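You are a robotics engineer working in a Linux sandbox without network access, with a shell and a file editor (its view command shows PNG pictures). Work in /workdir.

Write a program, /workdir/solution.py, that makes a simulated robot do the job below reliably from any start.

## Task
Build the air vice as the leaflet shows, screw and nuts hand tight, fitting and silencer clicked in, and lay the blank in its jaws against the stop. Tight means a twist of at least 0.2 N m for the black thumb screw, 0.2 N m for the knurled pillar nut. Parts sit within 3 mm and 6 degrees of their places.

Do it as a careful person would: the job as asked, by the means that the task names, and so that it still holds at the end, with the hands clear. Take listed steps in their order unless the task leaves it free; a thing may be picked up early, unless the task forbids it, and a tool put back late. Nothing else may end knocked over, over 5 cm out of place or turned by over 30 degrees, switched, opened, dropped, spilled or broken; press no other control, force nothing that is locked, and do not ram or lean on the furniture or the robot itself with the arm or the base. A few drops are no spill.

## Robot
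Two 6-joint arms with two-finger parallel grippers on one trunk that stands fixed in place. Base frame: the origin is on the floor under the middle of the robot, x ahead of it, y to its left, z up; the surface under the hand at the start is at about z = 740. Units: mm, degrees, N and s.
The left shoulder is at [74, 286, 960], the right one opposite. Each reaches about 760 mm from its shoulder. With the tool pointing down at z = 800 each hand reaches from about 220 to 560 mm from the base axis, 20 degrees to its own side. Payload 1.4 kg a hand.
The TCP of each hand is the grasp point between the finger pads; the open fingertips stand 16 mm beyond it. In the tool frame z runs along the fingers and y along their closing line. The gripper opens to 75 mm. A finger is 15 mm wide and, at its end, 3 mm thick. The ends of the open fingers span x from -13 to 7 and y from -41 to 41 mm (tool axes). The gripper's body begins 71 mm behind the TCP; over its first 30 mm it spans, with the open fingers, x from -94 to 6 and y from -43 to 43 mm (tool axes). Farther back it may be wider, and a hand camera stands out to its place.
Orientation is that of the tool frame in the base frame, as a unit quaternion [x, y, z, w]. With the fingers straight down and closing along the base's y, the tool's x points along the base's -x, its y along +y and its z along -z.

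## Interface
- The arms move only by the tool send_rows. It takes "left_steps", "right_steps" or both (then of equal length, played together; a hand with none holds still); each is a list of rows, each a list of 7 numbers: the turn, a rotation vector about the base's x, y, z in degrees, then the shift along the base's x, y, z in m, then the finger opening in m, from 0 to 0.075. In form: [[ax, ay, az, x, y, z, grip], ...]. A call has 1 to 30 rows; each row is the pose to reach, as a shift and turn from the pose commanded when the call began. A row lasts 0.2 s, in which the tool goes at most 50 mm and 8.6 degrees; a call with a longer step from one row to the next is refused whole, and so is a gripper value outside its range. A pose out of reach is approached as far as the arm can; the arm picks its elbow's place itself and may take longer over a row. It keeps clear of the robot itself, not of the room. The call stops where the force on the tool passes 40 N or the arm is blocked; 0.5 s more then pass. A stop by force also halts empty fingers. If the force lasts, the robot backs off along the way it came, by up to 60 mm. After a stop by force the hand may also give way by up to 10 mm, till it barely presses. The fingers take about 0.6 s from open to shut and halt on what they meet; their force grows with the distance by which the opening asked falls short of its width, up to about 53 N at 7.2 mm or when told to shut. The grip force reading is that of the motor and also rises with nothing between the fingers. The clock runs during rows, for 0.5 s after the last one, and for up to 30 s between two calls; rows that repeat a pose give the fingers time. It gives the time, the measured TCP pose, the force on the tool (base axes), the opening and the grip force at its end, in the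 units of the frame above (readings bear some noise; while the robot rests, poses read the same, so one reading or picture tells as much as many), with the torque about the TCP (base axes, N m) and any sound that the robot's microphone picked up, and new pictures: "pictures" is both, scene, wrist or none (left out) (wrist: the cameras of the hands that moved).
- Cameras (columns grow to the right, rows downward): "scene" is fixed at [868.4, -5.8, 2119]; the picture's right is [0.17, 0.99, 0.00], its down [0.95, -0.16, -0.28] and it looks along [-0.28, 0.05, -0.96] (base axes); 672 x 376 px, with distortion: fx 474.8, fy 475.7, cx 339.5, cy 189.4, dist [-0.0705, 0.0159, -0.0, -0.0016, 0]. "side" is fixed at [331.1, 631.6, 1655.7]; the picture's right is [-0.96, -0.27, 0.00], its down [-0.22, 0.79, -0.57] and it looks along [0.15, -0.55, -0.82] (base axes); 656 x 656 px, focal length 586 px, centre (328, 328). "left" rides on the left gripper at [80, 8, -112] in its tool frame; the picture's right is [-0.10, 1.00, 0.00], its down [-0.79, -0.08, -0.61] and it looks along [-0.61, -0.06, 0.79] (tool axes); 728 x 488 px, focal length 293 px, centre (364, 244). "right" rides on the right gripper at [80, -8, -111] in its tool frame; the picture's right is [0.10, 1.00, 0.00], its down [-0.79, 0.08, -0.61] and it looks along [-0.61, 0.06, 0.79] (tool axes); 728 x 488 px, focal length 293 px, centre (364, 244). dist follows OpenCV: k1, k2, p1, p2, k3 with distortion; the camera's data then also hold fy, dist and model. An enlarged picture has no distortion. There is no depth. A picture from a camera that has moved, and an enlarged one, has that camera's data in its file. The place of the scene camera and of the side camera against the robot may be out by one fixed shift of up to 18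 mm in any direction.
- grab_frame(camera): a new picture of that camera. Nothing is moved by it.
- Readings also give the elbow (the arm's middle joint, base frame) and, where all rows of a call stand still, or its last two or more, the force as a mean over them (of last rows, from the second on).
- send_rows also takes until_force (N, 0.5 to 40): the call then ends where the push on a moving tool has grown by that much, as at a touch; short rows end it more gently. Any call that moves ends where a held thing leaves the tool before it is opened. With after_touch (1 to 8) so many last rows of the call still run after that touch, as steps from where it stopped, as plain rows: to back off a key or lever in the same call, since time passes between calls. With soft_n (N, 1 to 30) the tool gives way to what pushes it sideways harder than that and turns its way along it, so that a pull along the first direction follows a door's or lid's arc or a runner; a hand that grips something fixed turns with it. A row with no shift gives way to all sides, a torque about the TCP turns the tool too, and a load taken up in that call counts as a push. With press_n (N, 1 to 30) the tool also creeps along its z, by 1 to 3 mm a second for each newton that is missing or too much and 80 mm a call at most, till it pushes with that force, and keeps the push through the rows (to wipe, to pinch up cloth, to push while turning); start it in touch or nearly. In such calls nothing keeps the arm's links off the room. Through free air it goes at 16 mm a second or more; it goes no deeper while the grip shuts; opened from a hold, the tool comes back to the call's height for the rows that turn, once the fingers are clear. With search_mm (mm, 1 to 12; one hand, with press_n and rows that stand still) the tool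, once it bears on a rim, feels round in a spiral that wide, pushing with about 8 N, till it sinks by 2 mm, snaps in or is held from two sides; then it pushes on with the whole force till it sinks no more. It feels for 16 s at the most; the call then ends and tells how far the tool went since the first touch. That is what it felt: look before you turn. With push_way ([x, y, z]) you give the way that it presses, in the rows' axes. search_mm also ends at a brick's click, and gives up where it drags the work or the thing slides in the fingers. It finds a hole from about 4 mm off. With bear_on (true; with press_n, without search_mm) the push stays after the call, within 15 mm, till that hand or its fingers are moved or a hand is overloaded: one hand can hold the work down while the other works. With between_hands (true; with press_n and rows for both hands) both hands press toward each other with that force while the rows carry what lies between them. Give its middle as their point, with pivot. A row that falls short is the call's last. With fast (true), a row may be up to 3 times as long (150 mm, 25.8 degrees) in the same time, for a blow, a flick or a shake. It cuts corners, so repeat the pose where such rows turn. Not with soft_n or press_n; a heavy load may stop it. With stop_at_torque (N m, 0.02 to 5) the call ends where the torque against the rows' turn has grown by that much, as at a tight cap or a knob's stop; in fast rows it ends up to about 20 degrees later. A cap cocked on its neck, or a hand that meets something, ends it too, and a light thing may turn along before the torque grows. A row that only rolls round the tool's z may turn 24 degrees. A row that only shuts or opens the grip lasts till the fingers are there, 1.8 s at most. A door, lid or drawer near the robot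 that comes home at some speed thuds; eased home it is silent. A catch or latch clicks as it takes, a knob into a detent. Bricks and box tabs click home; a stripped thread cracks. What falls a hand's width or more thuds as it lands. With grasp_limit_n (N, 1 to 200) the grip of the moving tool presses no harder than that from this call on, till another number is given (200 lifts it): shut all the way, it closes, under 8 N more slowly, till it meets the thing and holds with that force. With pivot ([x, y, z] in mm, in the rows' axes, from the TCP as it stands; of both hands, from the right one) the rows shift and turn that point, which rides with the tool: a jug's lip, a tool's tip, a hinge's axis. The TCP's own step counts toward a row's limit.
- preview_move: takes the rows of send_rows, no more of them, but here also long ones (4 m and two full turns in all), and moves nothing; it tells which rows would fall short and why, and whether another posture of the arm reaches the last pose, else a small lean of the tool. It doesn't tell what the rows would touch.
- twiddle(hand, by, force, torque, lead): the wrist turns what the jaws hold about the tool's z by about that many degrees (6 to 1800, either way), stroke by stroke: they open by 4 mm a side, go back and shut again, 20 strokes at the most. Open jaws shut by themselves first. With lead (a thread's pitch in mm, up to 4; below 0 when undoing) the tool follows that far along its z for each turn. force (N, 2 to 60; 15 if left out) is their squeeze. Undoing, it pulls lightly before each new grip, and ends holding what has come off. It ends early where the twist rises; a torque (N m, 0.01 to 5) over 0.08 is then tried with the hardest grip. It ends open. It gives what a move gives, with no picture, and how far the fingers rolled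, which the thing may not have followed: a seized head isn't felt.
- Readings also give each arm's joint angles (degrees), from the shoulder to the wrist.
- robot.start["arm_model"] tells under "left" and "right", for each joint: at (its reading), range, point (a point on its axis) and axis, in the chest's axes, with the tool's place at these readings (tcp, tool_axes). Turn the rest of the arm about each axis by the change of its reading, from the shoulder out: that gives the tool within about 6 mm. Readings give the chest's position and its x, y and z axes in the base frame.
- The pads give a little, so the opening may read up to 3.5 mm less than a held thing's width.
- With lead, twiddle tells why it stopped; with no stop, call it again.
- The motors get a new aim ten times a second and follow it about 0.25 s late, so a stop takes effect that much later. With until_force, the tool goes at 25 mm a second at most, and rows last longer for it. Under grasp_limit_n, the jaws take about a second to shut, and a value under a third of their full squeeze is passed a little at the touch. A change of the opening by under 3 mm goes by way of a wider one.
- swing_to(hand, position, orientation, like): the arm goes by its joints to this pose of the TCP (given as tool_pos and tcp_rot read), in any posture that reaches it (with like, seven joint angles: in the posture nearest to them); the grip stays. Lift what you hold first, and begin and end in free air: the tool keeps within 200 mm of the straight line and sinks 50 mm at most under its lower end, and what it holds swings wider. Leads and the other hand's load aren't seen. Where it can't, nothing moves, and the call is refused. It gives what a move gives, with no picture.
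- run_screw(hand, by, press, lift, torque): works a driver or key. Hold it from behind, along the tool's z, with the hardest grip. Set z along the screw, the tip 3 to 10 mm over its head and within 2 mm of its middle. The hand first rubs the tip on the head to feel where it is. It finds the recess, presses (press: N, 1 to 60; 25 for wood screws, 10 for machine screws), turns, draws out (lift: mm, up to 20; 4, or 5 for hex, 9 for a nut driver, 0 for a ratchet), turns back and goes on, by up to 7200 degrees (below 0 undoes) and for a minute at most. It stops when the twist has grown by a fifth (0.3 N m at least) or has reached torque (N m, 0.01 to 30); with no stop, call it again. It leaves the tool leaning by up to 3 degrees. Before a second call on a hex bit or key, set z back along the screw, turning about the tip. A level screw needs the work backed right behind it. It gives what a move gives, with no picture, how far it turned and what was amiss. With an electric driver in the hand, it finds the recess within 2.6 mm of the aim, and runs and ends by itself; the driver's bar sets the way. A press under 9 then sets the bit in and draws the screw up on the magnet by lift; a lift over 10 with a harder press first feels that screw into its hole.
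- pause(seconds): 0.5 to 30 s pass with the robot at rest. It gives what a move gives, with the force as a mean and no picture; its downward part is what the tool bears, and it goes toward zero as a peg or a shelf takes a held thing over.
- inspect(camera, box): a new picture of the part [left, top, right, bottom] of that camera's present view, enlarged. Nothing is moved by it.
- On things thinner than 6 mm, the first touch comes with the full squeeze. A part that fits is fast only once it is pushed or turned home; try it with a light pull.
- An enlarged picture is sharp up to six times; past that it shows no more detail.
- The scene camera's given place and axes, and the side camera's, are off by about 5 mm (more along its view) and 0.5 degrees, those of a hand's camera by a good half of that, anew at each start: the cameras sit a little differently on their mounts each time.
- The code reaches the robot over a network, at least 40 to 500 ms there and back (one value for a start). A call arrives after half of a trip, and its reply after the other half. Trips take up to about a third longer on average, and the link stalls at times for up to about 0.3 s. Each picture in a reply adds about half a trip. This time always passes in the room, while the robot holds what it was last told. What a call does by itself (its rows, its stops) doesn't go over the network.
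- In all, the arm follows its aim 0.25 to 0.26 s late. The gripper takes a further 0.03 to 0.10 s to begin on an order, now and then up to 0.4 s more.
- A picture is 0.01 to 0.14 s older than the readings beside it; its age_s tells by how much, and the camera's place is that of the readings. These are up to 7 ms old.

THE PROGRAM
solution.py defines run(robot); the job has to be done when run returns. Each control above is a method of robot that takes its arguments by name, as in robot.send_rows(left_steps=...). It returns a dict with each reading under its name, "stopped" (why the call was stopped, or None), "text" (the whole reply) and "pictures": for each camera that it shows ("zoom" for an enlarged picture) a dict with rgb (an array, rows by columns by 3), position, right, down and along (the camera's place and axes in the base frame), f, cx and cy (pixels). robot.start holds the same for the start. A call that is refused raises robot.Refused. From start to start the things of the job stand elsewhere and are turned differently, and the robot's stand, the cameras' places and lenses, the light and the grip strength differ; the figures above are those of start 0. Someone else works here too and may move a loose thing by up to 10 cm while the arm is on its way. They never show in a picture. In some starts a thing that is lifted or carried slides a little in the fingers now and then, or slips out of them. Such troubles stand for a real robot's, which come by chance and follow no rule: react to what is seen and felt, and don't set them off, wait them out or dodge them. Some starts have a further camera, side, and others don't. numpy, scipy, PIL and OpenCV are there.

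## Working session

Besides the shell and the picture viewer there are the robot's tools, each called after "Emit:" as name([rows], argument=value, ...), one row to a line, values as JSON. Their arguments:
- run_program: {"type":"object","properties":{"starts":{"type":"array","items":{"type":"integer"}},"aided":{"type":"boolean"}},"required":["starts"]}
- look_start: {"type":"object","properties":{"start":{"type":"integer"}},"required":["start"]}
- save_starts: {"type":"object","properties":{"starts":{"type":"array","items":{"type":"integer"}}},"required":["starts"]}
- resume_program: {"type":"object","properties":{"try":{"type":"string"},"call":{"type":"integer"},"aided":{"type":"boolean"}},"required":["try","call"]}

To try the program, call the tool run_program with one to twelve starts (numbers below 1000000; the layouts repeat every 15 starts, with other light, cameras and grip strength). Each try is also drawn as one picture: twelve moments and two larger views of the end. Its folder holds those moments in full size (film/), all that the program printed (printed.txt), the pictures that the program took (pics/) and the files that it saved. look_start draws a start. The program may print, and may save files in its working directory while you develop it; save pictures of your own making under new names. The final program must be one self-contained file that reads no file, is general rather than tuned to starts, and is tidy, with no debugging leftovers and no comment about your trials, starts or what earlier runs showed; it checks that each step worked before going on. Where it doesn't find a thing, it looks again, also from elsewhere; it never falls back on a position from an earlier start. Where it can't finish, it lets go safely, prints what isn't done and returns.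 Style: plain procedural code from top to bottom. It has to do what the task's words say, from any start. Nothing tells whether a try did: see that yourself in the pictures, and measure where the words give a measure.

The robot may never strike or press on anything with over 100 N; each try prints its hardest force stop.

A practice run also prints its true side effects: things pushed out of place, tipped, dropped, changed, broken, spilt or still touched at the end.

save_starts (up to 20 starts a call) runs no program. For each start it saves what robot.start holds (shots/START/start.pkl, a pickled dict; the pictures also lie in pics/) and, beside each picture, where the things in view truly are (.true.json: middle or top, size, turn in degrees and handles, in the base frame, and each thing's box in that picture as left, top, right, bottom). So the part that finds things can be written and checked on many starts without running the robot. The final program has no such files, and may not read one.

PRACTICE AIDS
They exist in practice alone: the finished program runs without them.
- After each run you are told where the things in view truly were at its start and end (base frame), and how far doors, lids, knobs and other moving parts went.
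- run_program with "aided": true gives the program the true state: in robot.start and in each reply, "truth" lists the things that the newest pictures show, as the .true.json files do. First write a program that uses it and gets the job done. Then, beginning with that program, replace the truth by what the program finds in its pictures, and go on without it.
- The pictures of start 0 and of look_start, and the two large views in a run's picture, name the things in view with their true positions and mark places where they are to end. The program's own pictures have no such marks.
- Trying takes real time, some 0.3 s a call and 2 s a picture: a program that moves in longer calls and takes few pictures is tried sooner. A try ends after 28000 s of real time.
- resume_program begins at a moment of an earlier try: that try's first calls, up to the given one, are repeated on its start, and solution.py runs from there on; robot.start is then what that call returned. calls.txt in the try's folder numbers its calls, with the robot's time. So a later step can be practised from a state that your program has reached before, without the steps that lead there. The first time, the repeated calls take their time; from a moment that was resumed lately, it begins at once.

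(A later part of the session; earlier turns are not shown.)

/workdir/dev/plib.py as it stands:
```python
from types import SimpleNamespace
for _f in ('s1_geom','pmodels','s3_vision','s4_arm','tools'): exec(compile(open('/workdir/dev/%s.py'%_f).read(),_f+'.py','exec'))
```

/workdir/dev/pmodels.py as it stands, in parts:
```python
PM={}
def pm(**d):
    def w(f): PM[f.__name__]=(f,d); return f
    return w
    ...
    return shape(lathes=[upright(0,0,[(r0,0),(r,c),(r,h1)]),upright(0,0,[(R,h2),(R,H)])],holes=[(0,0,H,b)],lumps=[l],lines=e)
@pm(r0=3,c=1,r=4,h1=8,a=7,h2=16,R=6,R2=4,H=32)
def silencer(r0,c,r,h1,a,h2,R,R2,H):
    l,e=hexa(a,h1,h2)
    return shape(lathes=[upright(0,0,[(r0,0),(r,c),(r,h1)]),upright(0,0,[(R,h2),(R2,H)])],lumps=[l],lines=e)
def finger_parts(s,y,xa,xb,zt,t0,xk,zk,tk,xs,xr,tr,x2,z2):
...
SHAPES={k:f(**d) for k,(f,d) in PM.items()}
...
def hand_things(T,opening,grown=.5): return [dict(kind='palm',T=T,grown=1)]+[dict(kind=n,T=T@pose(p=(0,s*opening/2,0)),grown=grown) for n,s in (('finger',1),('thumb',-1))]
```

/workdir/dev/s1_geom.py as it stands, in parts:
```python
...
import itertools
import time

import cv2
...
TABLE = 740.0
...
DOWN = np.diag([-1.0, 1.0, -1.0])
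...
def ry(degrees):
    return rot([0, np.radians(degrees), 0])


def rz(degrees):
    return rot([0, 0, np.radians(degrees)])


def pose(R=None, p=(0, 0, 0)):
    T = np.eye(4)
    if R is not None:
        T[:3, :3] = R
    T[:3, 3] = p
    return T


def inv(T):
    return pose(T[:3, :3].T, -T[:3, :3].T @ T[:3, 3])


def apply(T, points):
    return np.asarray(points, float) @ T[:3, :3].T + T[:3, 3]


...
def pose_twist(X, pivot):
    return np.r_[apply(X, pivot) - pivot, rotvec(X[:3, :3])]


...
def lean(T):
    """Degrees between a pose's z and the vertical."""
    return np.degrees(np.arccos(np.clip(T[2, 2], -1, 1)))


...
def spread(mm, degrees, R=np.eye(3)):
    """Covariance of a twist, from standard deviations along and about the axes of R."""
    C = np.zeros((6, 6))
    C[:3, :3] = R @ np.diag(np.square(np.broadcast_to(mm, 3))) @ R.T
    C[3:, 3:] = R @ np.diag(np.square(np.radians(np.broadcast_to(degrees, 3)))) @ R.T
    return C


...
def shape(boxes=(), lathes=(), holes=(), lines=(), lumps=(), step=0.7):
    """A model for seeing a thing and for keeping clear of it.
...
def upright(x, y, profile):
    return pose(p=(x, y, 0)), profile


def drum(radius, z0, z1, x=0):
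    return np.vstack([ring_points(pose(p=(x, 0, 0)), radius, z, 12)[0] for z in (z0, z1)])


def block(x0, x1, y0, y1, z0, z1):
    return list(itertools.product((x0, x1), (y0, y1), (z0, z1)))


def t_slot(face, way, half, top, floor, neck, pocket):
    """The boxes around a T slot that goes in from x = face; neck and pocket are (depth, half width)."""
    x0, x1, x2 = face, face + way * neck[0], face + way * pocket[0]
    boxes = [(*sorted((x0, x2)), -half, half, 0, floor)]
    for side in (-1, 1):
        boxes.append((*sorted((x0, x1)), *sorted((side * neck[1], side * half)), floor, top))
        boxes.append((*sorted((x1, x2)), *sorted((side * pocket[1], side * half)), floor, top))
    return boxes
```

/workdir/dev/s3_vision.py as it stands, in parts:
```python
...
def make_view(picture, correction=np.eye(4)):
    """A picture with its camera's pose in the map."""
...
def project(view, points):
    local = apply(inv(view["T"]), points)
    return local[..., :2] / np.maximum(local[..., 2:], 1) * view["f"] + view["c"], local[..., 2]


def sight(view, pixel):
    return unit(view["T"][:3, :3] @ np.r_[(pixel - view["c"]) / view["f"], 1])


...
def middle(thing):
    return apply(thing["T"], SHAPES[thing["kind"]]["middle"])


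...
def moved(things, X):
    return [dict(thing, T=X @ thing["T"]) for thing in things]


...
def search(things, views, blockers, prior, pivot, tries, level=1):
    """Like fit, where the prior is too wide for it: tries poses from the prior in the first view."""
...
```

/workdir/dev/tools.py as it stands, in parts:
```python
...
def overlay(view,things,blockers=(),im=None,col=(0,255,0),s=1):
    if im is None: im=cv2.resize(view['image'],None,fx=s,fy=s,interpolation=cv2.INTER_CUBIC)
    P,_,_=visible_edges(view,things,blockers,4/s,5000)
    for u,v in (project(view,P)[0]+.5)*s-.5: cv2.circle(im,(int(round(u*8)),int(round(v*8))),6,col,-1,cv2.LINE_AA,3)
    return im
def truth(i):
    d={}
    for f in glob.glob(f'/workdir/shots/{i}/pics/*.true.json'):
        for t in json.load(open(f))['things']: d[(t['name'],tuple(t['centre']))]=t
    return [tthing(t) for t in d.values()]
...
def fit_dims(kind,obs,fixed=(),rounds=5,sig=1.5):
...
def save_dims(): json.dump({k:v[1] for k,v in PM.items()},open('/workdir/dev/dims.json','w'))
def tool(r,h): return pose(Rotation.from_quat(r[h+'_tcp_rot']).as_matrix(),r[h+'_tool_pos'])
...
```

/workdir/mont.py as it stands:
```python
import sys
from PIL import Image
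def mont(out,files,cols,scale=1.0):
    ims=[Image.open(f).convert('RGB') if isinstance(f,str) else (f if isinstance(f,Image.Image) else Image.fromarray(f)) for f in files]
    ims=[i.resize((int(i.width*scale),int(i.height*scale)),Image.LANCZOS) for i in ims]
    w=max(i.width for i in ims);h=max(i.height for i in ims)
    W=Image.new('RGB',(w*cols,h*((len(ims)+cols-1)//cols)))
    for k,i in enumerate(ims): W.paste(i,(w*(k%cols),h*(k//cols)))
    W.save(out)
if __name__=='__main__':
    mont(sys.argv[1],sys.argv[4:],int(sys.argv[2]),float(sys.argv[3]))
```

View /workdir/v/a.png

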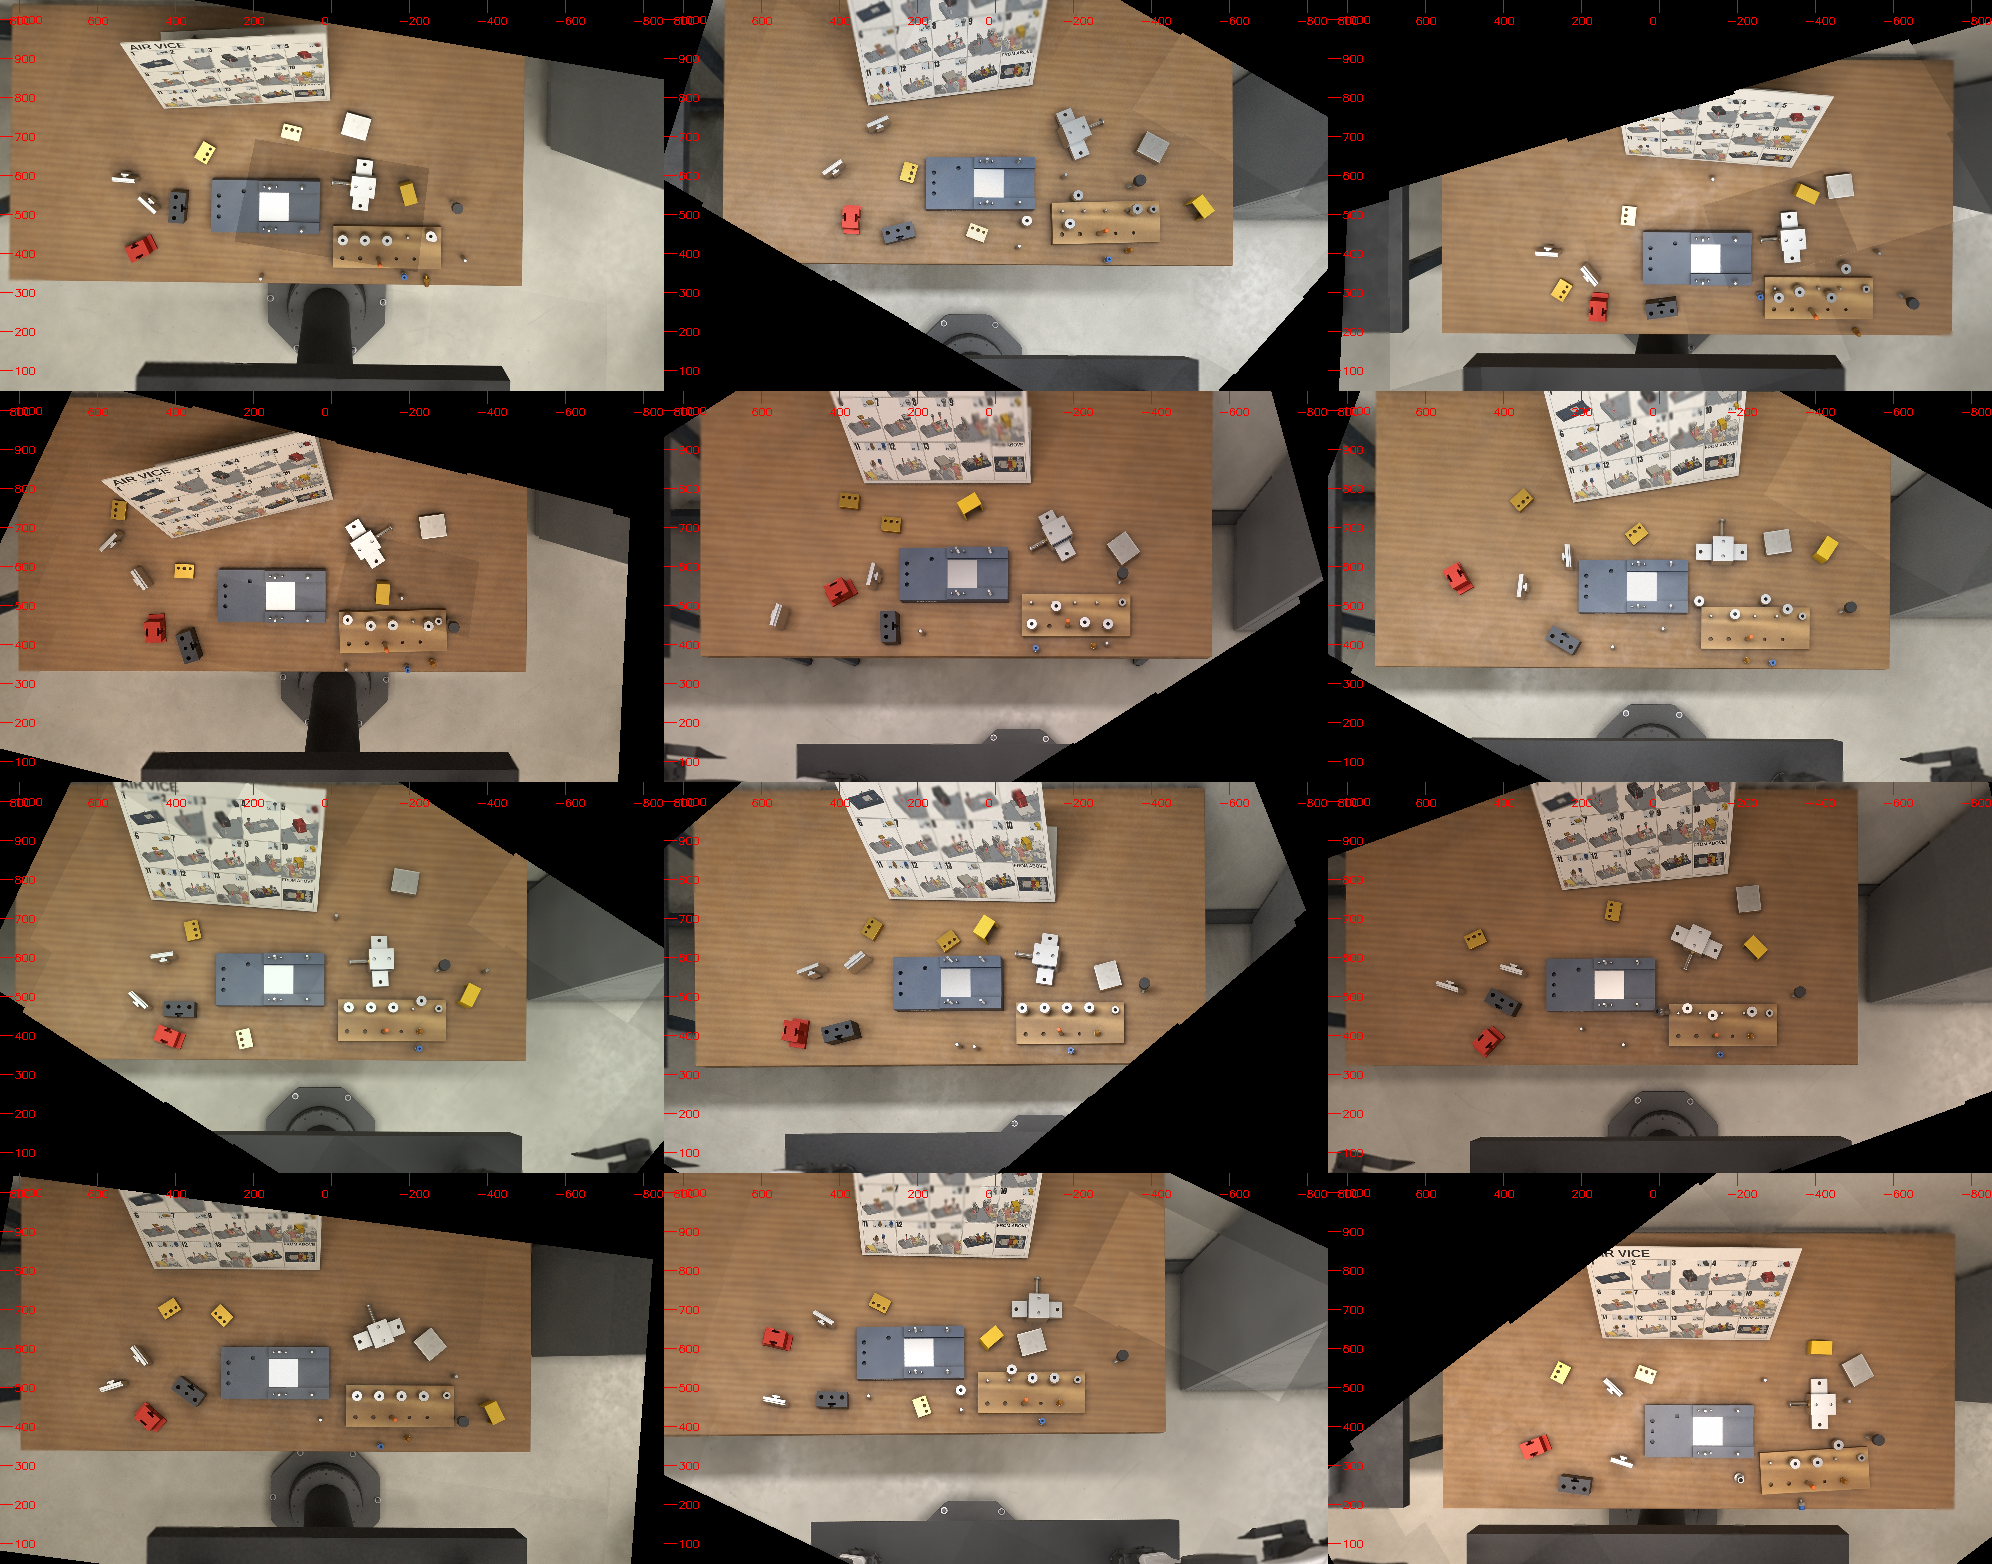

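```bash
cd /workdir/dev && cat > d3.py <<'E'
from plib import *
D=pickle.load(open('../runs/008_start2/D.pkl','rb')); M=[o for o in pickle.load(open('B2.pkl','rb'))[2] if o['h']=='right'][0]['M']
R=dict(kind='rack',T=pose(rz(-90),(285,-405,740))); obs=[];V={}
for n in ('nut','pin','decoy','fit','sil'):
    for i,(h,r,full,z) in enumerate(D[n]):
        vs=[make_view(full),make_view(z)]; bl=hand_things(tool(r,h)@M,75)
        f=search([R],vs,bl,spread(8,2),tool(r,h)[:3,3]-50*UP,36,1); print(n,round(f['support'],2),np.abs(vs[0]['T']-vs[1]['T']).max(),end='; ')
        if f['support']>.5: obs.append(dict(views=vs,T=f['X']@R['T'],blockers=bl,n=n))
print()
fit_dims('rack',obs,['L'],6,3); fit_dims('rack',obs,['L'],6,3); save_dims()
for o in obs:
    v=o['views'][1]; v['T']=R['T']@inv(o['T'])@v['T']; v['cache'].clear(); V.setdefault(o['n'],[]).append(v)
pickle.dump(V,open('V.pkl','wb'))
ims=[]
for n,vs in V.items():
    # triangulate picture centres
    A=sum(np.eye(3)-np.outer(*[sight(v,v['size']/2)]*2) for v in vs); p=np.linalg.solve(A+1e-9*np.eye(3),sum((np.eye(3)-np.outer(*[sight(v,v['size']/2)]*2))@v['T'][:3,3] for v in vs)); print(n,len(vs),p)
    if n!='nut': ims+=[v['image'][::-1,::-1][60:420,214:514] for v in vs]
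mont('../v/a.png',ims,6,1.1)
E
python3 d3.py
```

```text
nut 0.75 3.3701179871559184e-05; nut 0.79 1.759340681362076e-05; nut 0.65 0.0; pin 0.8 4.209137207339397e-05; pin 0.7 0.0; decoy 0.64 0.0; decoy 0.76 0.0; decoy 0.75 2.6646242034633616e-05; fit 0.64 0.0; fit 0.84 0.0; fit 0.84 2.6383497334414585e-05; sil 0.64 0.10000000000002274; sil 0.94 3.7587834031738154e-05; sil 0.79 5.230214813012335e-05; 
rack W=52.05 H=15.86 py=28.04 px=-111.95 pd=53.98 p5=114.56 hy=-27.96 hx=-111.95 hd=44.98 r1=5.48 r2=4.23 pr=3.68 pr2=2.51 ph=27.99 ph1=26.60 | rms,found [0.38 0.68]
rack W=52.05 H=15.86 py=28.05 px=-111.95 pd=53.98 p5=114.38 hy=-27.95 hx=-111.95 hd=44.98 r1=5.48 r2=4.23 pr=3.68 pr2=2.51 ph=27.98 ph1=26.60 | rms,found [0.38 0.68]
nut 3 [ 298.27 -424.7   781.04]
pin 2 [ 255.07 -385.26  786.46]
decoy 3 [ 311.01 -514.05  777.3 ]
fit 3 [ 298.04 -255.11  763.49]
sil 3 [ 211.45 -488.53  760.84]
```

View /workdir/v/a.png

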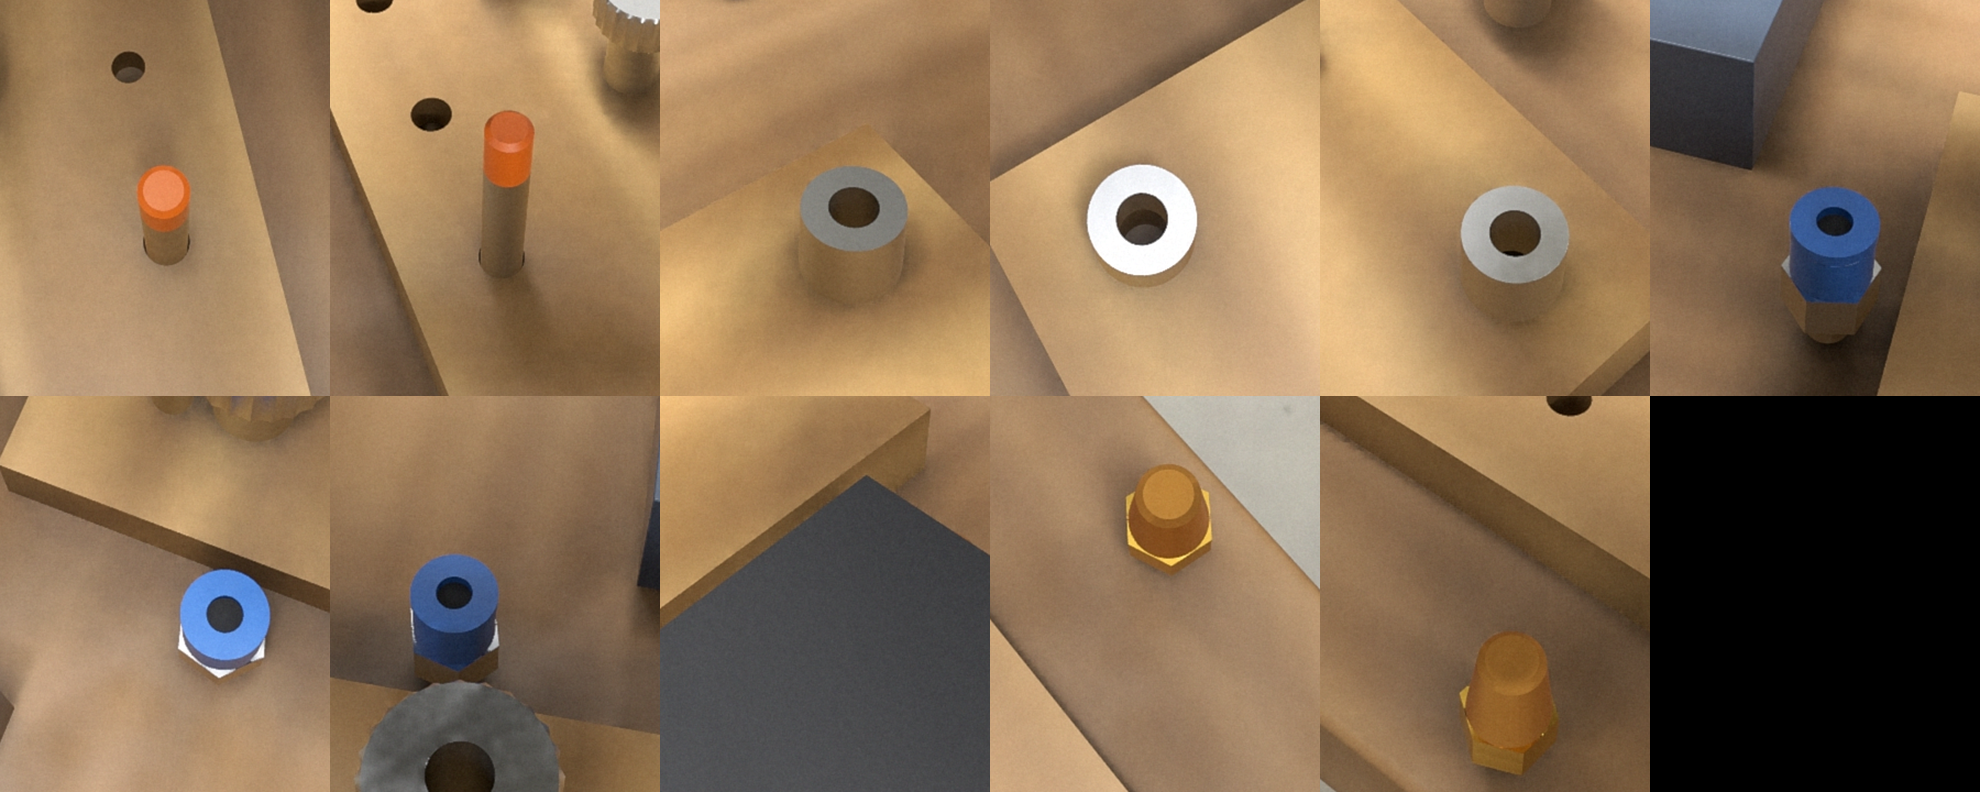

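```bash
cd /workdir/dev && python3 - <<'E'
s=open('pmodels.py').read()
s=s.replace("@pm(r0=3,c=1,r=4,h1=8,a=7,h2=16,R=6,R2=4,H=32)\ndef silencer(r0,c,r,h1,a,h2,R,R2,H):","@pm(r0=3,c=1,r=4,h1=8,a=7,h2=16,R=6,R2=4,H=32,R3=4,c3=1.2)\ndef silencer(r0,c,r,h1,a,h2,R,R2,H,R3,c3):").replace("[(R,h2),(R2,H)]","[(R,h2),(R2,H-c3),(R3,H)]")
open('pmodels.py','w').write(s)
E
cat > d4.py <<'E'
from plib import *
V=pickle.load(open('V.pkl','rb')); V['sil']=V['sil'][1:]
def px(u,v): return np.array([727-(u%330/1.1+214),487-(v%396/1.1+60)])
TOP=dict(pin=[(163,188),(509,127)],decoy=[(853,207),(1141,219),(1515,233)],fit=[(1834,221),(225,614),(454,592)],sil=[(1168,493),(1512,657)],nut=None)
ims=[]
for n,k,z in (('pin','pin',744),('decoy','spacer',756),('fit','fitting',740),('sil','silencer',740),('nut','nut',756)):
    vs=V[n]
    if TOP[n]:
        Q=[np.eye(3)-np.outer(*[sight(v,px(*t))]*2) for v,t in zip(vs,TOP[n])]; p=np.linalg.solve(sum(Q),sum(q@v['T'][:3,3] for q,v in zip(Q,vs))); print(n,p)
        PM[k][1]['H']=p[2]-z
    else:
        th=dict(kind=k,T=pose(p=(298,-424,z))); p=(search([th],vs,[],spread([6,6,.1],.01),middle(th),1,2)['X']@th['T'])[:3,3]
    if k=='fitting': PM[k][1].update(R=7.3,h2=PM[k][1]['H']-13,h1=9)
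    if k=='silencer': PM[k][1].update(R=6.7,R2=5.3,h2=17,h1=9)
    SHAPES[k]=PM[k][0](**PM[k][1])
    best=max((fit([dict(kind=k,T=pose(rz(y),(p[0],p[1],z)))],vs,[],spread([.5,.5,.01],[.01,.01,3]),p,.7)['support'],y) for y in range(0,60,5))
    obs=[dict(views=[v],T=pose(rz(best[1]),(p[0],p[1],z)),mean=pose(rz(best[1]),(p[0],p[1],z)),prior=spread([1,1,.1],[.1,.1,30])) for v in vs]
    fit_dims(k,obs,[],7,2); fit_dims(k,obs,[],7,2)
    if k!='pin': ims+=[overlay(o['views'][0],[dict(kind=k,T=o['T'])])[::-1,::-1][90:450,214:514] for o in obs]
save_dims()
mont('../v/a.png',ims,6,1.1)
E
python3 d4.py
```

```text
pin [ 256.94 -383.27  810.38]
pin r=4.95 r2=3.51(0.2) c=5.48(0.5) H=66.38(0.3) o=51.87(0.3) r3=3.84 c2=1.52(0.1) | rms,found [0.35 0.8 ]
pin r=4.95 r2=2.33(0.2) c=7.30(0.4) H=66.47(0.3) o=51.97(0.3) r3=3.84 c2=1.52(0.1) | rms,found [0.33 0.81]
decoy [ 313.15 -517.96  769.62]
spacer r=9.02 H=13.91 b=4.28 | rms,found [0.31 0.8 ]
spacer r=9.02 H=13.91 b=4.28 | rms,found [0.31 0.8 ]
fit [ 290.49 -257.62  766.93]
fitting r0=3.25(0.1) c=0.89(0.6) r=3.81(0.3) h1=7.91(0.2) a=7.00 h2=15.92(0.2) R=7.04 H=26.89(0.2) b=2.89 | rms,found [0.43 0.78]
fitting r0=3.25(0.1) c=0.87(0.6) r=3.80(0.3) h1=7.92(0.2) a=7.00 h2=15.93(0.2) R=7.04 H=26.89(0.2) b=2.89 | rms,found [0.42 0.78]
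sil [ 199.96 -500.43  771.62]
silencer r0=3.00(2.0) c=0.99(1.8) r=4.07(0.8) h1=8.10(0.3) a=6.97 h2=16.08(0.3) R=6.78 R2=5.20 H=31.57(0.3) R3=4.00 c3=1.47(0.1) | rms,found [0.39 0.79]
silencer r0=3.00(2.0) c=1.17(1.7) r=4.21(0.7) h1=8.04(0.3) a=6.97 h2=16.02(0.3) R=6.79 R2=5.21 H=31.54(0.3) R3=4.01 c3=1.49(0.1) | rms,found [0.39 0.79]
nut r=7.52 R=12.24 h=23.78 H=37.01 b=4.28 | rms,found [0.4 0.7]
nut r=7.52 R=12.24 h=23.78 H=37.01 b=4.28 | rms,found [0.4 0.7]
```

View /workdir/v/a.png

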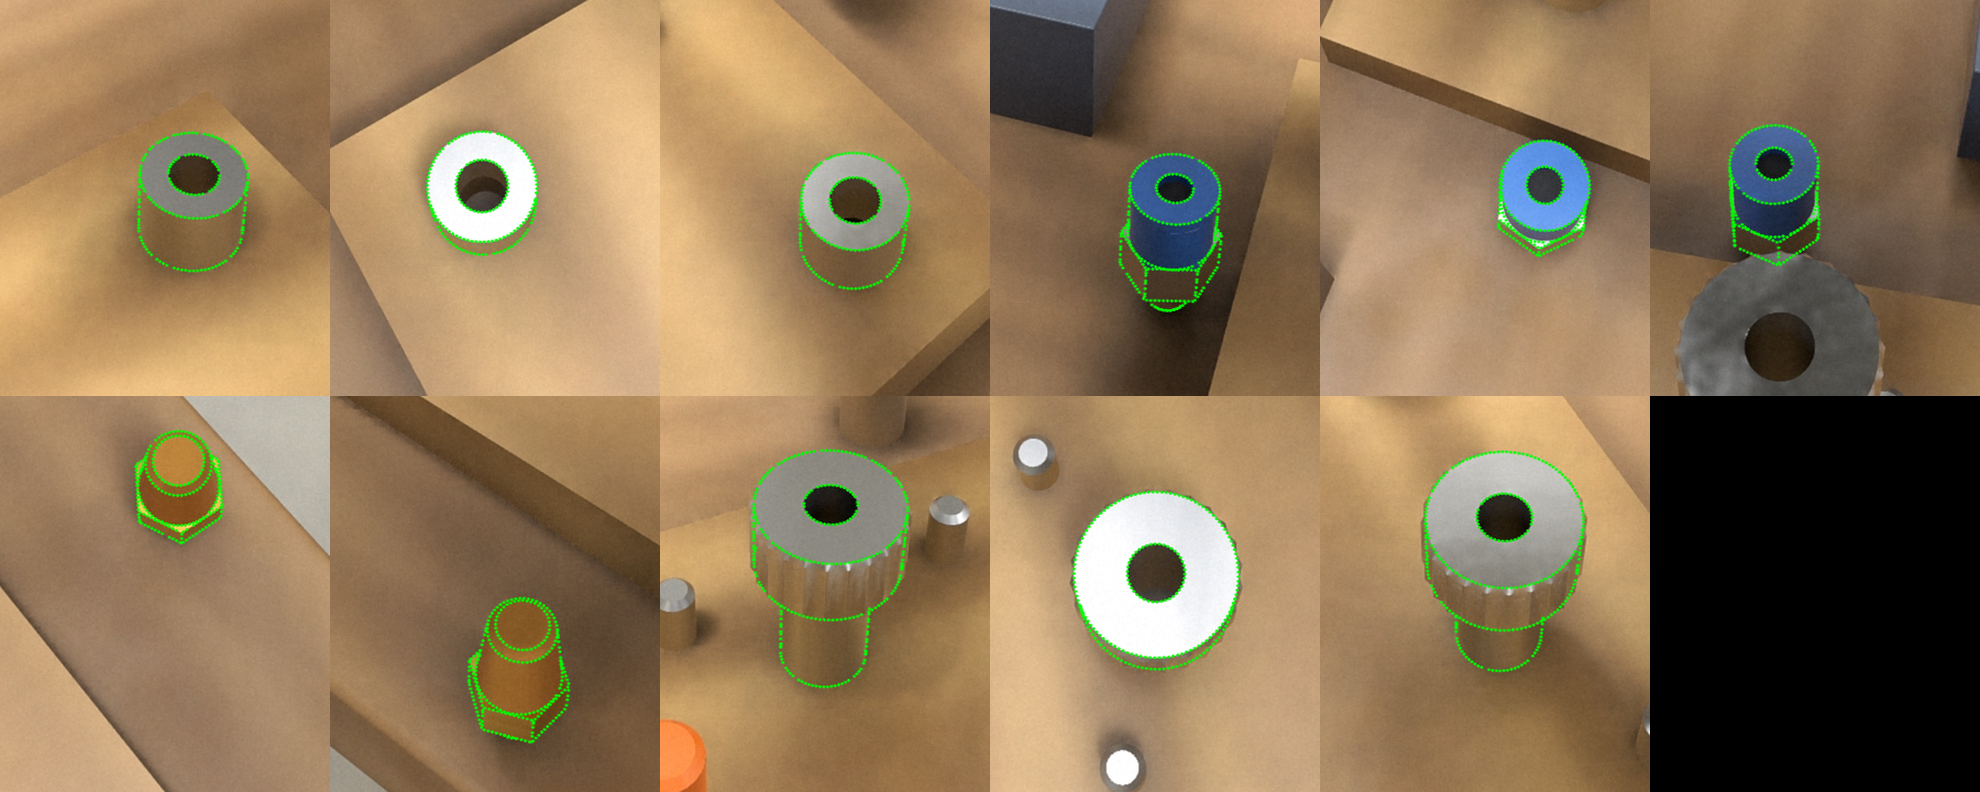

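```bash
cd /workdir/dev && cat > t.py <<'E'
from plib import *
S={}
for i in range(15):
    for f in glob.glob(f'/workdir/shots/{i}/pics/*.true.json'):
        for t in json.load(open(f))['things']: S.setdefault(t['name'],{}).setdefault(tuple(t['size']),set()).add(i)
for k,v in S.items(): print(k,{a:(len(b) if len(b)>5 else b) for a,b in v.items()})
O=pickle.load(open('O.pkl','rb'))
PM['screw'][1].update(R=13,r=3.8,h1=42,h2=52,r1=8,c=1.3,r0=2.8)
obs=[O['screw'][0],O['screw'][2]]
for o in obs: o['prior']=spread(5,.05)
fit_dims('screw',obs,['H','R'],7);fit_dims('screw',obs,['H'],7)
print([lean(o['T']) for o in obs])
E
python3 t.py
```

```text
short dowel pin {(10.0, 10.0, 30.0): 15}
fixed jaw {(38.0, 76.0, 32.0): 15}
sliding jaw {(40.0, 72.0, 32.0): 15}
keeper strip {(48.0, 36.0, 10.0): 15}
stepped soft jaw {(21.0, 56.0, 40.0): 15}
air cylinder {(108.0, 126.0, 42.0): 15}
rod guard {(33.0, 51.0, 37.0): 15}
orange tipped stop pin {(10.0, 10.0, 66.0): 15}
trial blank {(64.0, 56.0, 19.0): 15}
black thumb screw {(27.0, 27.0, 66.0): 15}
knurled pillar nut {(26.0, 26.0, 37.0): 15}
screw r0=2.71(0.2) c=1.87(0.2) r=3.90 h1=42.16(0.2) r1=8.05(0.1) h2=52.09 | rms,found [0.52 0.7 ]
screw r0=2.83(0.6) c=1.69(0.8) r=3.91 h1=42.10(0.3) r1=8.09(0.2) h2=52.27(0.2) R=13.17(0.2) | rms,found [0.57 0.71]
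[np.float64(0.7607903011560858), np.float64(0.5499775454665654)]
```

```bash
cd /workdir/dev && cat > s2_shapes.py <<'E'


def finger(side):
    """One finger, with its flat inner face at y = 0 of the tool frame."""
    def section(x0, x1, thickness, z):
        return [(x0, 0, z), (x1, 0, z), (x1, side * thickness, z), (x0, side * thickness, z)]
    tip, waist, root = section(-6, 5.8, 2.7, 16), section(-26.9, 6.6, 7, -11.3), section(-62, 7, 22.6, -50)
    heel = section(-60, 0, 19, -42) + section(-97, 7, 28, -55) + section(-97, 7, 28, -71)
    return shape(lumps=[tip + waist, waist + root, heel],
                 lines=[(tip[0], tip[1]), (tip[1], tip[2]), (tip[2], waist[2]), (waist[2], root[2]), (tip[0], waist[0])])


# Each thing's frame is at the middle of its foot. The base's x runs from the fixed jaw to the cylinder.
DECK, RAIL, RACK_TOP = 21.6, 27.7, 16.0
PLATE = [(-15.1, -36.5, DECK), (58.3, -36.5, DECK), (58.3, 36.5, DECK), (-15.1, 36.5, DECK)]
RACK_HOLES = [(x, -28, RACK_TOP, 5.5 if x < 0 else 4.2) for x in (-112, -67, -22, 23, 68)]
STEM = upright(0, 0, [(3.1, 0), (3.9, 0.9), (3.9, 8)])
SHAPES = dict(
    base=shape([(-135, 135, -64.9, 64.9, 0, DECK), (-15.8, 135, 36.6, 64.9, DECK, RAIL),
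                (-15.8, 135, -64.9, -36.6, DECK, RAIL)],
               [upright(x, y, [(3.7, RAIL), (3.7, 49.5), (2.9, 51)]) for x in (13.1, 92.2) for y in (-52, 52)]
               + [upright(x, y, [(2.9, RAIL), (2.9, 32.8), (1.7, 34.8)]) for x in (-1.9, 28.1) for y in (-52, 52)],
               [(-116, 26, DECK, 5.1), (-116, -26, DECK, 5.1), (-116, 0, DECK, 4.2), (-54.7, 37.6, DECK, 5.1)],
               [(PLATE[i - 1], PLATE[i]) for i in range(4)], step=2),
    rack=shape([(-135, 135, -52, 52, 0, RACK_TOP)],
               [upright(x, 28, [(3.7, RACK_TOP), (3.7, 26.6), (2.5, 28)]) for x in (-112, -58, -4, 50, 113)],
               RACK_HOLES, step=2),
    leaflet=shape(lumps=[block(0, 230, -210, 210, 0, 4) + [(150, -210, 280), (150, 210, 280)]], step=2,
                  lines=[((0, -210, 4), (0, 210, 4)), ((0, -210, 4), (20, -210, 41)), ((0, 210, 4), (20, 210, 41))]),
    spacer=shape(lathes=[upright(0, 0, [(9, 0), (9, 14)])], holes=[(0, 0, 14, 4.3), (0, 0, 0, 4.3)]),
    dowel=shape(lathes=[upright(0, 0, [(3.5, 0), (5, 1.7), (5, 28.3), (3.5, 30)])]),
    fixed=shape([(-19, 9.9, -38, 38, 0, 32)] + t_slot(19, -1, 38),
                holes=[(-5, y, z, r) for y, r in ((-26, 5.35), (0, 4.25), (26, 5.35)) for z in (0, 32)]),
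    screw=shape(lathes=[upright(0, 0, [(2.8, 0), (3.9, 1.5), (3.9, 42), (8, 42), (8, 52), (13.1, 52), (13.1, 66)])]),
    slider=shape([(-10.9, 10.9, -25, 25, 0, 32), (-20, 20, 25, 36, 0, 5.7), (-20, 20, -36, -25, 0, 5.7)]
                 + t_slot(-20, 1, 25) + t_slot(20, -1, 25)),
    keeper=shape([(-24, 24, -18, 18, 0, 10)],
                 holes=[(x, 7, z, r) for x, r in ((-15.1, 3.8), (0, 4.7), (15.1, 3.8)) for z in (0, 10)]),
    cylinder=shape([(-30, 30, -25, 25, 0, 42), (-20, 20, 25, 63, 6, 15.9), (-20, 20, -63, -25, 6, 15.9)],
                   [(pose(ry(-90), (0, 0, 20.3)), [(9.9, 30), (9.9, 31), (3.9, 31), (3.9, 74), (8.2, 74), (8.2, 78)])],
                   [(0, y, z, 4.5) for y in (-52, 52) for z in (6, 15.9)] + [(x, 0, 42, 4.25) for x in (-18, 18)]),
    nut=shape(lathes=[upright(0, 0, [(7.5, 0), (7.5, 23.8), (12.6, 23.8), (12.25, 37)])],
              holes=[(0, 0, 37, 4.3), (0, 0, 0, 4.3)]),
    soft=shape([(0, 7.6, -28, 28, 0, 40), (7.6, 11.6, -28, 28, 0, 35), (-4.7, 0, -4.4, 4.4, 10.5, 31.8),
                (-9.1, -4.7, -9.3, 9.3, 10.5, 31.8)]),
    guard=shape([(-16.4, 16.4, -25.5, 25.5, 33.6, 36.3), (-16.4, 16.4, 22.7, 25.5, 0, 33.6),
                 (-16.4, 16.4, -25.5, -22.7, 0, 33.6)]),
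    silencer=shape(lathes=[STEM, upright(0, 0, [(6.8, 16), (5.2, 30.1), (4, 31.5)])], lumps=[drum(7.8, 8, 16)]),
    fitting=shape(lathes=[STEM, upright(0, 0, [(7, 16), (7, 27)])], holes=[(0, 0, 27, 2.9)], lumps=[drum(7.8, 8, 16)]),
    pin=shape(lathes=[upright(0, 0, [(3.6, 0), (5, 1.6), (5, 51.6), (5, 64.5), (3.8, 66)])]),
    blank=shape([(-32, 32, -28.2, 28.2, 0, 19)]),
    finger=finger(1),
    thumb=finger(-1),
    palm=shape(lumps=[block(-97, 7, -45, 45, -90, -64), drum(33, -250, -90, -44)]),
)
E
python3 - <<'E'
s=open('s1_geom.py').read()
i=s.index('def t_slot')
s=s[:i]+'''def t_slot(face, way, half):
    """The boxes around a jaw's T slot, which goes in from x = face."""
    x0, x1, x2 = face, face + way * 4.07, face + way * 9.1
    boxes = [(*sorted((x0, x2)), -half, half, 0, 8.2)]
    for side in (-1, 1):
        boxes.append((*sorted((x0, x1)), *sorted((side * 4.96, side * half)), 8.2, 32))
        boxes.append((*sorted((x1, x2)), *sorted((side * 9.9, side * half)), 8.2, 32))
    return boxes
'''
s=s.replace("import time\n","from types import SimpleNamespace\n")
open('s1_geom.py','w').write(s)
E
cat > lib.py <<'E'
import glob as _g
for _f in sorted(_g.glob('/workdir/dev/s[0-9]_*.py'))+['/workdir/dev/tools.py']: exec(compile(open(_f).read(),_f,'exec'))
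E
cat > s5_find.py <<'E'


# ---------------------------------------------------------------- finding things

def overhead(views, area, scale=1.6):
    """Joins views from one place into one that looks straight down on area (x0, x1, y0, y1).

    The first view is the widest, and the others take over its brightness.
    """
    eye = views[0]["T"][:3, 3]
    size = np.array([area[3] - area[2], area[1] - area[0]]) * scale // 2 * 2
    top = dict(T=pose(rz(90) @ DOWN, eye), f=scale * (eye[2] - TABLE), size=size.astype(int), cache={},
               c=np.array([area[3] - eye[1], area[1] - eye[0]]) * scale)
    total, weights = 0, 0
    for i, view in enumerate(views):
        to, of = (np.array([[v["f"], 0, v["c"][0]], [0, v["f"], v["c"][1]], [0, 0, 1]]) @ v["T"][:3, :3].T
                  for v in (top, view))
        ramp = np.minimum(*np.meshgrid(*(np.minimum(np.arange(n), np.arange(n)[::-1]) for n in view["size"])))
        layers = np.dstack([view["image"], np.minimum(ramp, 25)]).astype(np.uint8)
        layers = cv2.warpPerspective(layers, to @ np.linalg.inv(of), top["size"])
        image, weight = layers[..., :3].astype(np.float32), layers[..., 3:].astype(np.float32)
        if i == 0:
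            wide, total, weights = image, image * 0.5, np.full_like(weight, 0.5)
        both = (weight[::8, ::8, 0] > 0) & (wide[::8, ::8, 1] > 0)
        if i and both.any():
            total += image * np.median((wide[::8, ::8][both] + 1) / (image[::8, ::8][both] + 1), axis=0) * weight
            weights += weight
    top["image"] = np.clip(total / weights, 0, 255).astype(np.uint8)
    return top
E
cat > c1.py <<'E'
from lib import *
import time
C={}
PTS=dict(dowel=[(0,0,30)],fixed=[(-14,14,32),(5,-20,32)],slider=[(0,0,32)],keeper=[(0,-9,10)],soft=[(4,10,40),(4,-10,40)],cylinder=[(0,0,42)],guard=[(0,0,36)],blank=[(0,0,19)],screw=[(0,0,66)],nut=[(8.5,0,37),(-8.5,0,37)],pin=[(0,0,66)])
TOPS=[]
for i in range(12):
    t0=time.time(); top=overhead([make_view(p) for p in pickle.load(open(f'../runs/007_start{i}/D.pkl','rb'))['scene']],(150,900,-750,750)); TOPS.append(dict(top,cache={}))
    TR=[t for t in truth(i) if t['tilt']<5]
    f=search(TR,[top],[],spread(12,.4),np.array([500,0,740.]),24,1)
    im=cv2.GaussianBlur(top['image'].astype(np.float32),(0,0),1)+3
    L=np.log(im); F=np.dstack([L[...,0]-L[...,1],L[...,1]-L[...,2],L[...,1]]); wood=np.median(F[400:800,400:2000].reshape(-1,3),0)
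    print(i,round(f['support'],2),pose_twist(f['X'],np.array([500,0,740.]))*[1,1,1,57,57,57],wood,np.percentile(F[400:800,400:2000].reshape(-1,3),[25,90],axis=0).ravel()-np.r_[wood,wood],round(time.time()-t0,1))
    TOPS[-1]['X']=f['X']
    for t in moved(TR,f['X']):
        for u,v in project(top,apply(t['T'],PTS[t['kind']]))[0]: C.setdefault(t['kind'],[]).append(F[int(v+.5),int(u+.5)]-wood)
for k,v in C.items(): print(k,*np.percentile(v,[2,50,98],axis=0).T)
pickle.dump(TOPS,open('TOPS.pkl','wb'))
E
python3 c1.py
```

```text
0 0.81 [-5.22 16.1  18.62 -0.02  0.2  -0.69] [0.23 0.32 4.86] [-0.04 -0.05 -0.07  0.02  0.04  0.19] 1.3
1 0.83 [-12.21  -5.42   9.48   0.44   0.85  -0.26] [0.19 0.25 4.85] [-0.02 -0.04 -0.09  0.03  0.07  0.16] 1.9
2 0.86 [12.4   5.56  9.87 -0.12 -0.14 -0.2 ] [0.23 0.28 4.81] [-0.01 -0.03 -0.06  0.02  0.03  0.14] 1.2
3 0.87 [-3.36  0.43  2.39  0.23 -0.55 -0.18] [0.31 0.35 4.7 ] [-0.03 -0.04 -0.06  0.02  0.04  0.14] 1.7
4 0.86 [-16.65   0.62  12.91  -0.21   0.06  -0.11] [0.3  0.31 4.69] [-0.03 -0.05 -0.07  0.02  0.04  0.16] 1.3
5 0.85 [ 5.1  17.03 18.56  0.39 -0.06 -0.31] [0.21 0.27 4.95] [-0.02 -0.05 -0.09  0.03  0.06  0.14] 1.6
6 0.85 [ 2.95  6.11 11.73 -0.05  0.09 -0.19] [0.2  0.33 4.73] [-0.03 -0.07 -0.08  0.03  0.04  0.19] 1.8
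7 0.85 [-8.58 12.81  8.02  0.15 -0.02  0.45] [0.23 0.29 4.86] [-0.04 -0.08 -0.07  0.02  0.04  0.22] 1.4
8 0.87 [-9.62 -3.09 13.23  0.02  0.12  0.08] [0.33 0.35 4.53] [-0.03 -0.05 -0.06  0.02  0.03  0.16] 1.4
9 0.86 [ 3.43 -6.03  8.36 -0.08 -0.08 -0.19] [0.26 0.34 4.64] [-0.03 -0.06 -0.08  0.02  0.05  0.18] 2.2
10 0.88 [-1.98 17.74  9.7   0.06 -0.07  0.35] [0.25 0.3  4.78] [-0.13 -0.15 -0.07  0.03  0.05  0.23] 1.4
11 0.87 [ 8.25  1.93 13.08 -0.06 -0.32 -0.07] [0.28 0.32 4.89] [-0.02 -0.03 -0.08  0.03  0.04  0.14] 1.5
dowel [-0.28 -0.23 -0.19] [-0.33 -0.3  -0.24] [0.19 0.63 0.97]
fixed [-0.26 -0.24 -0.22] [-0.36 -0.33 -0.32] [-0.45 -0.27 -0.09]
slider [0.62 0.85 0.87] [-0.14 -0.12 -0.1 ] [-0.64 -0.53 -0.29]
keeper [-0.27 -0.03  0.02] [-0.22  0.59  0.65] [0.07 0.43 0.74]
soft [-0.28 -0.23 -0.18] [-0.32 -0.29 -0.23] [0.46 0.63 0.81]
cylinder [-0.29 -0.23 -0.21] [-0.34 -0.29 -0.26] [0.37 0.63 0.82]
guard [-0.1  -0.05 -0.03] [0.66 0.82 0.99] [0.35 0.48 0.54]
pin [0.21 0.35 0.42] [0.02 0.21 0.4 ] [-0.04  0.08  0.22]
blank [-0.22 -0.2  -0.19] [-0.26 -0.24 -0.22] [0.15 0.32 0.62]
screw [-0.24 -0.22 -0.2 ] [-0.3  -0.29 -0.27] [-0.63 -0.48 -0.29]
nut [-0.27 -0.23 -0.19] [-0.33 -0.3  -0.24] [0.3  0.67 0.95]
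```

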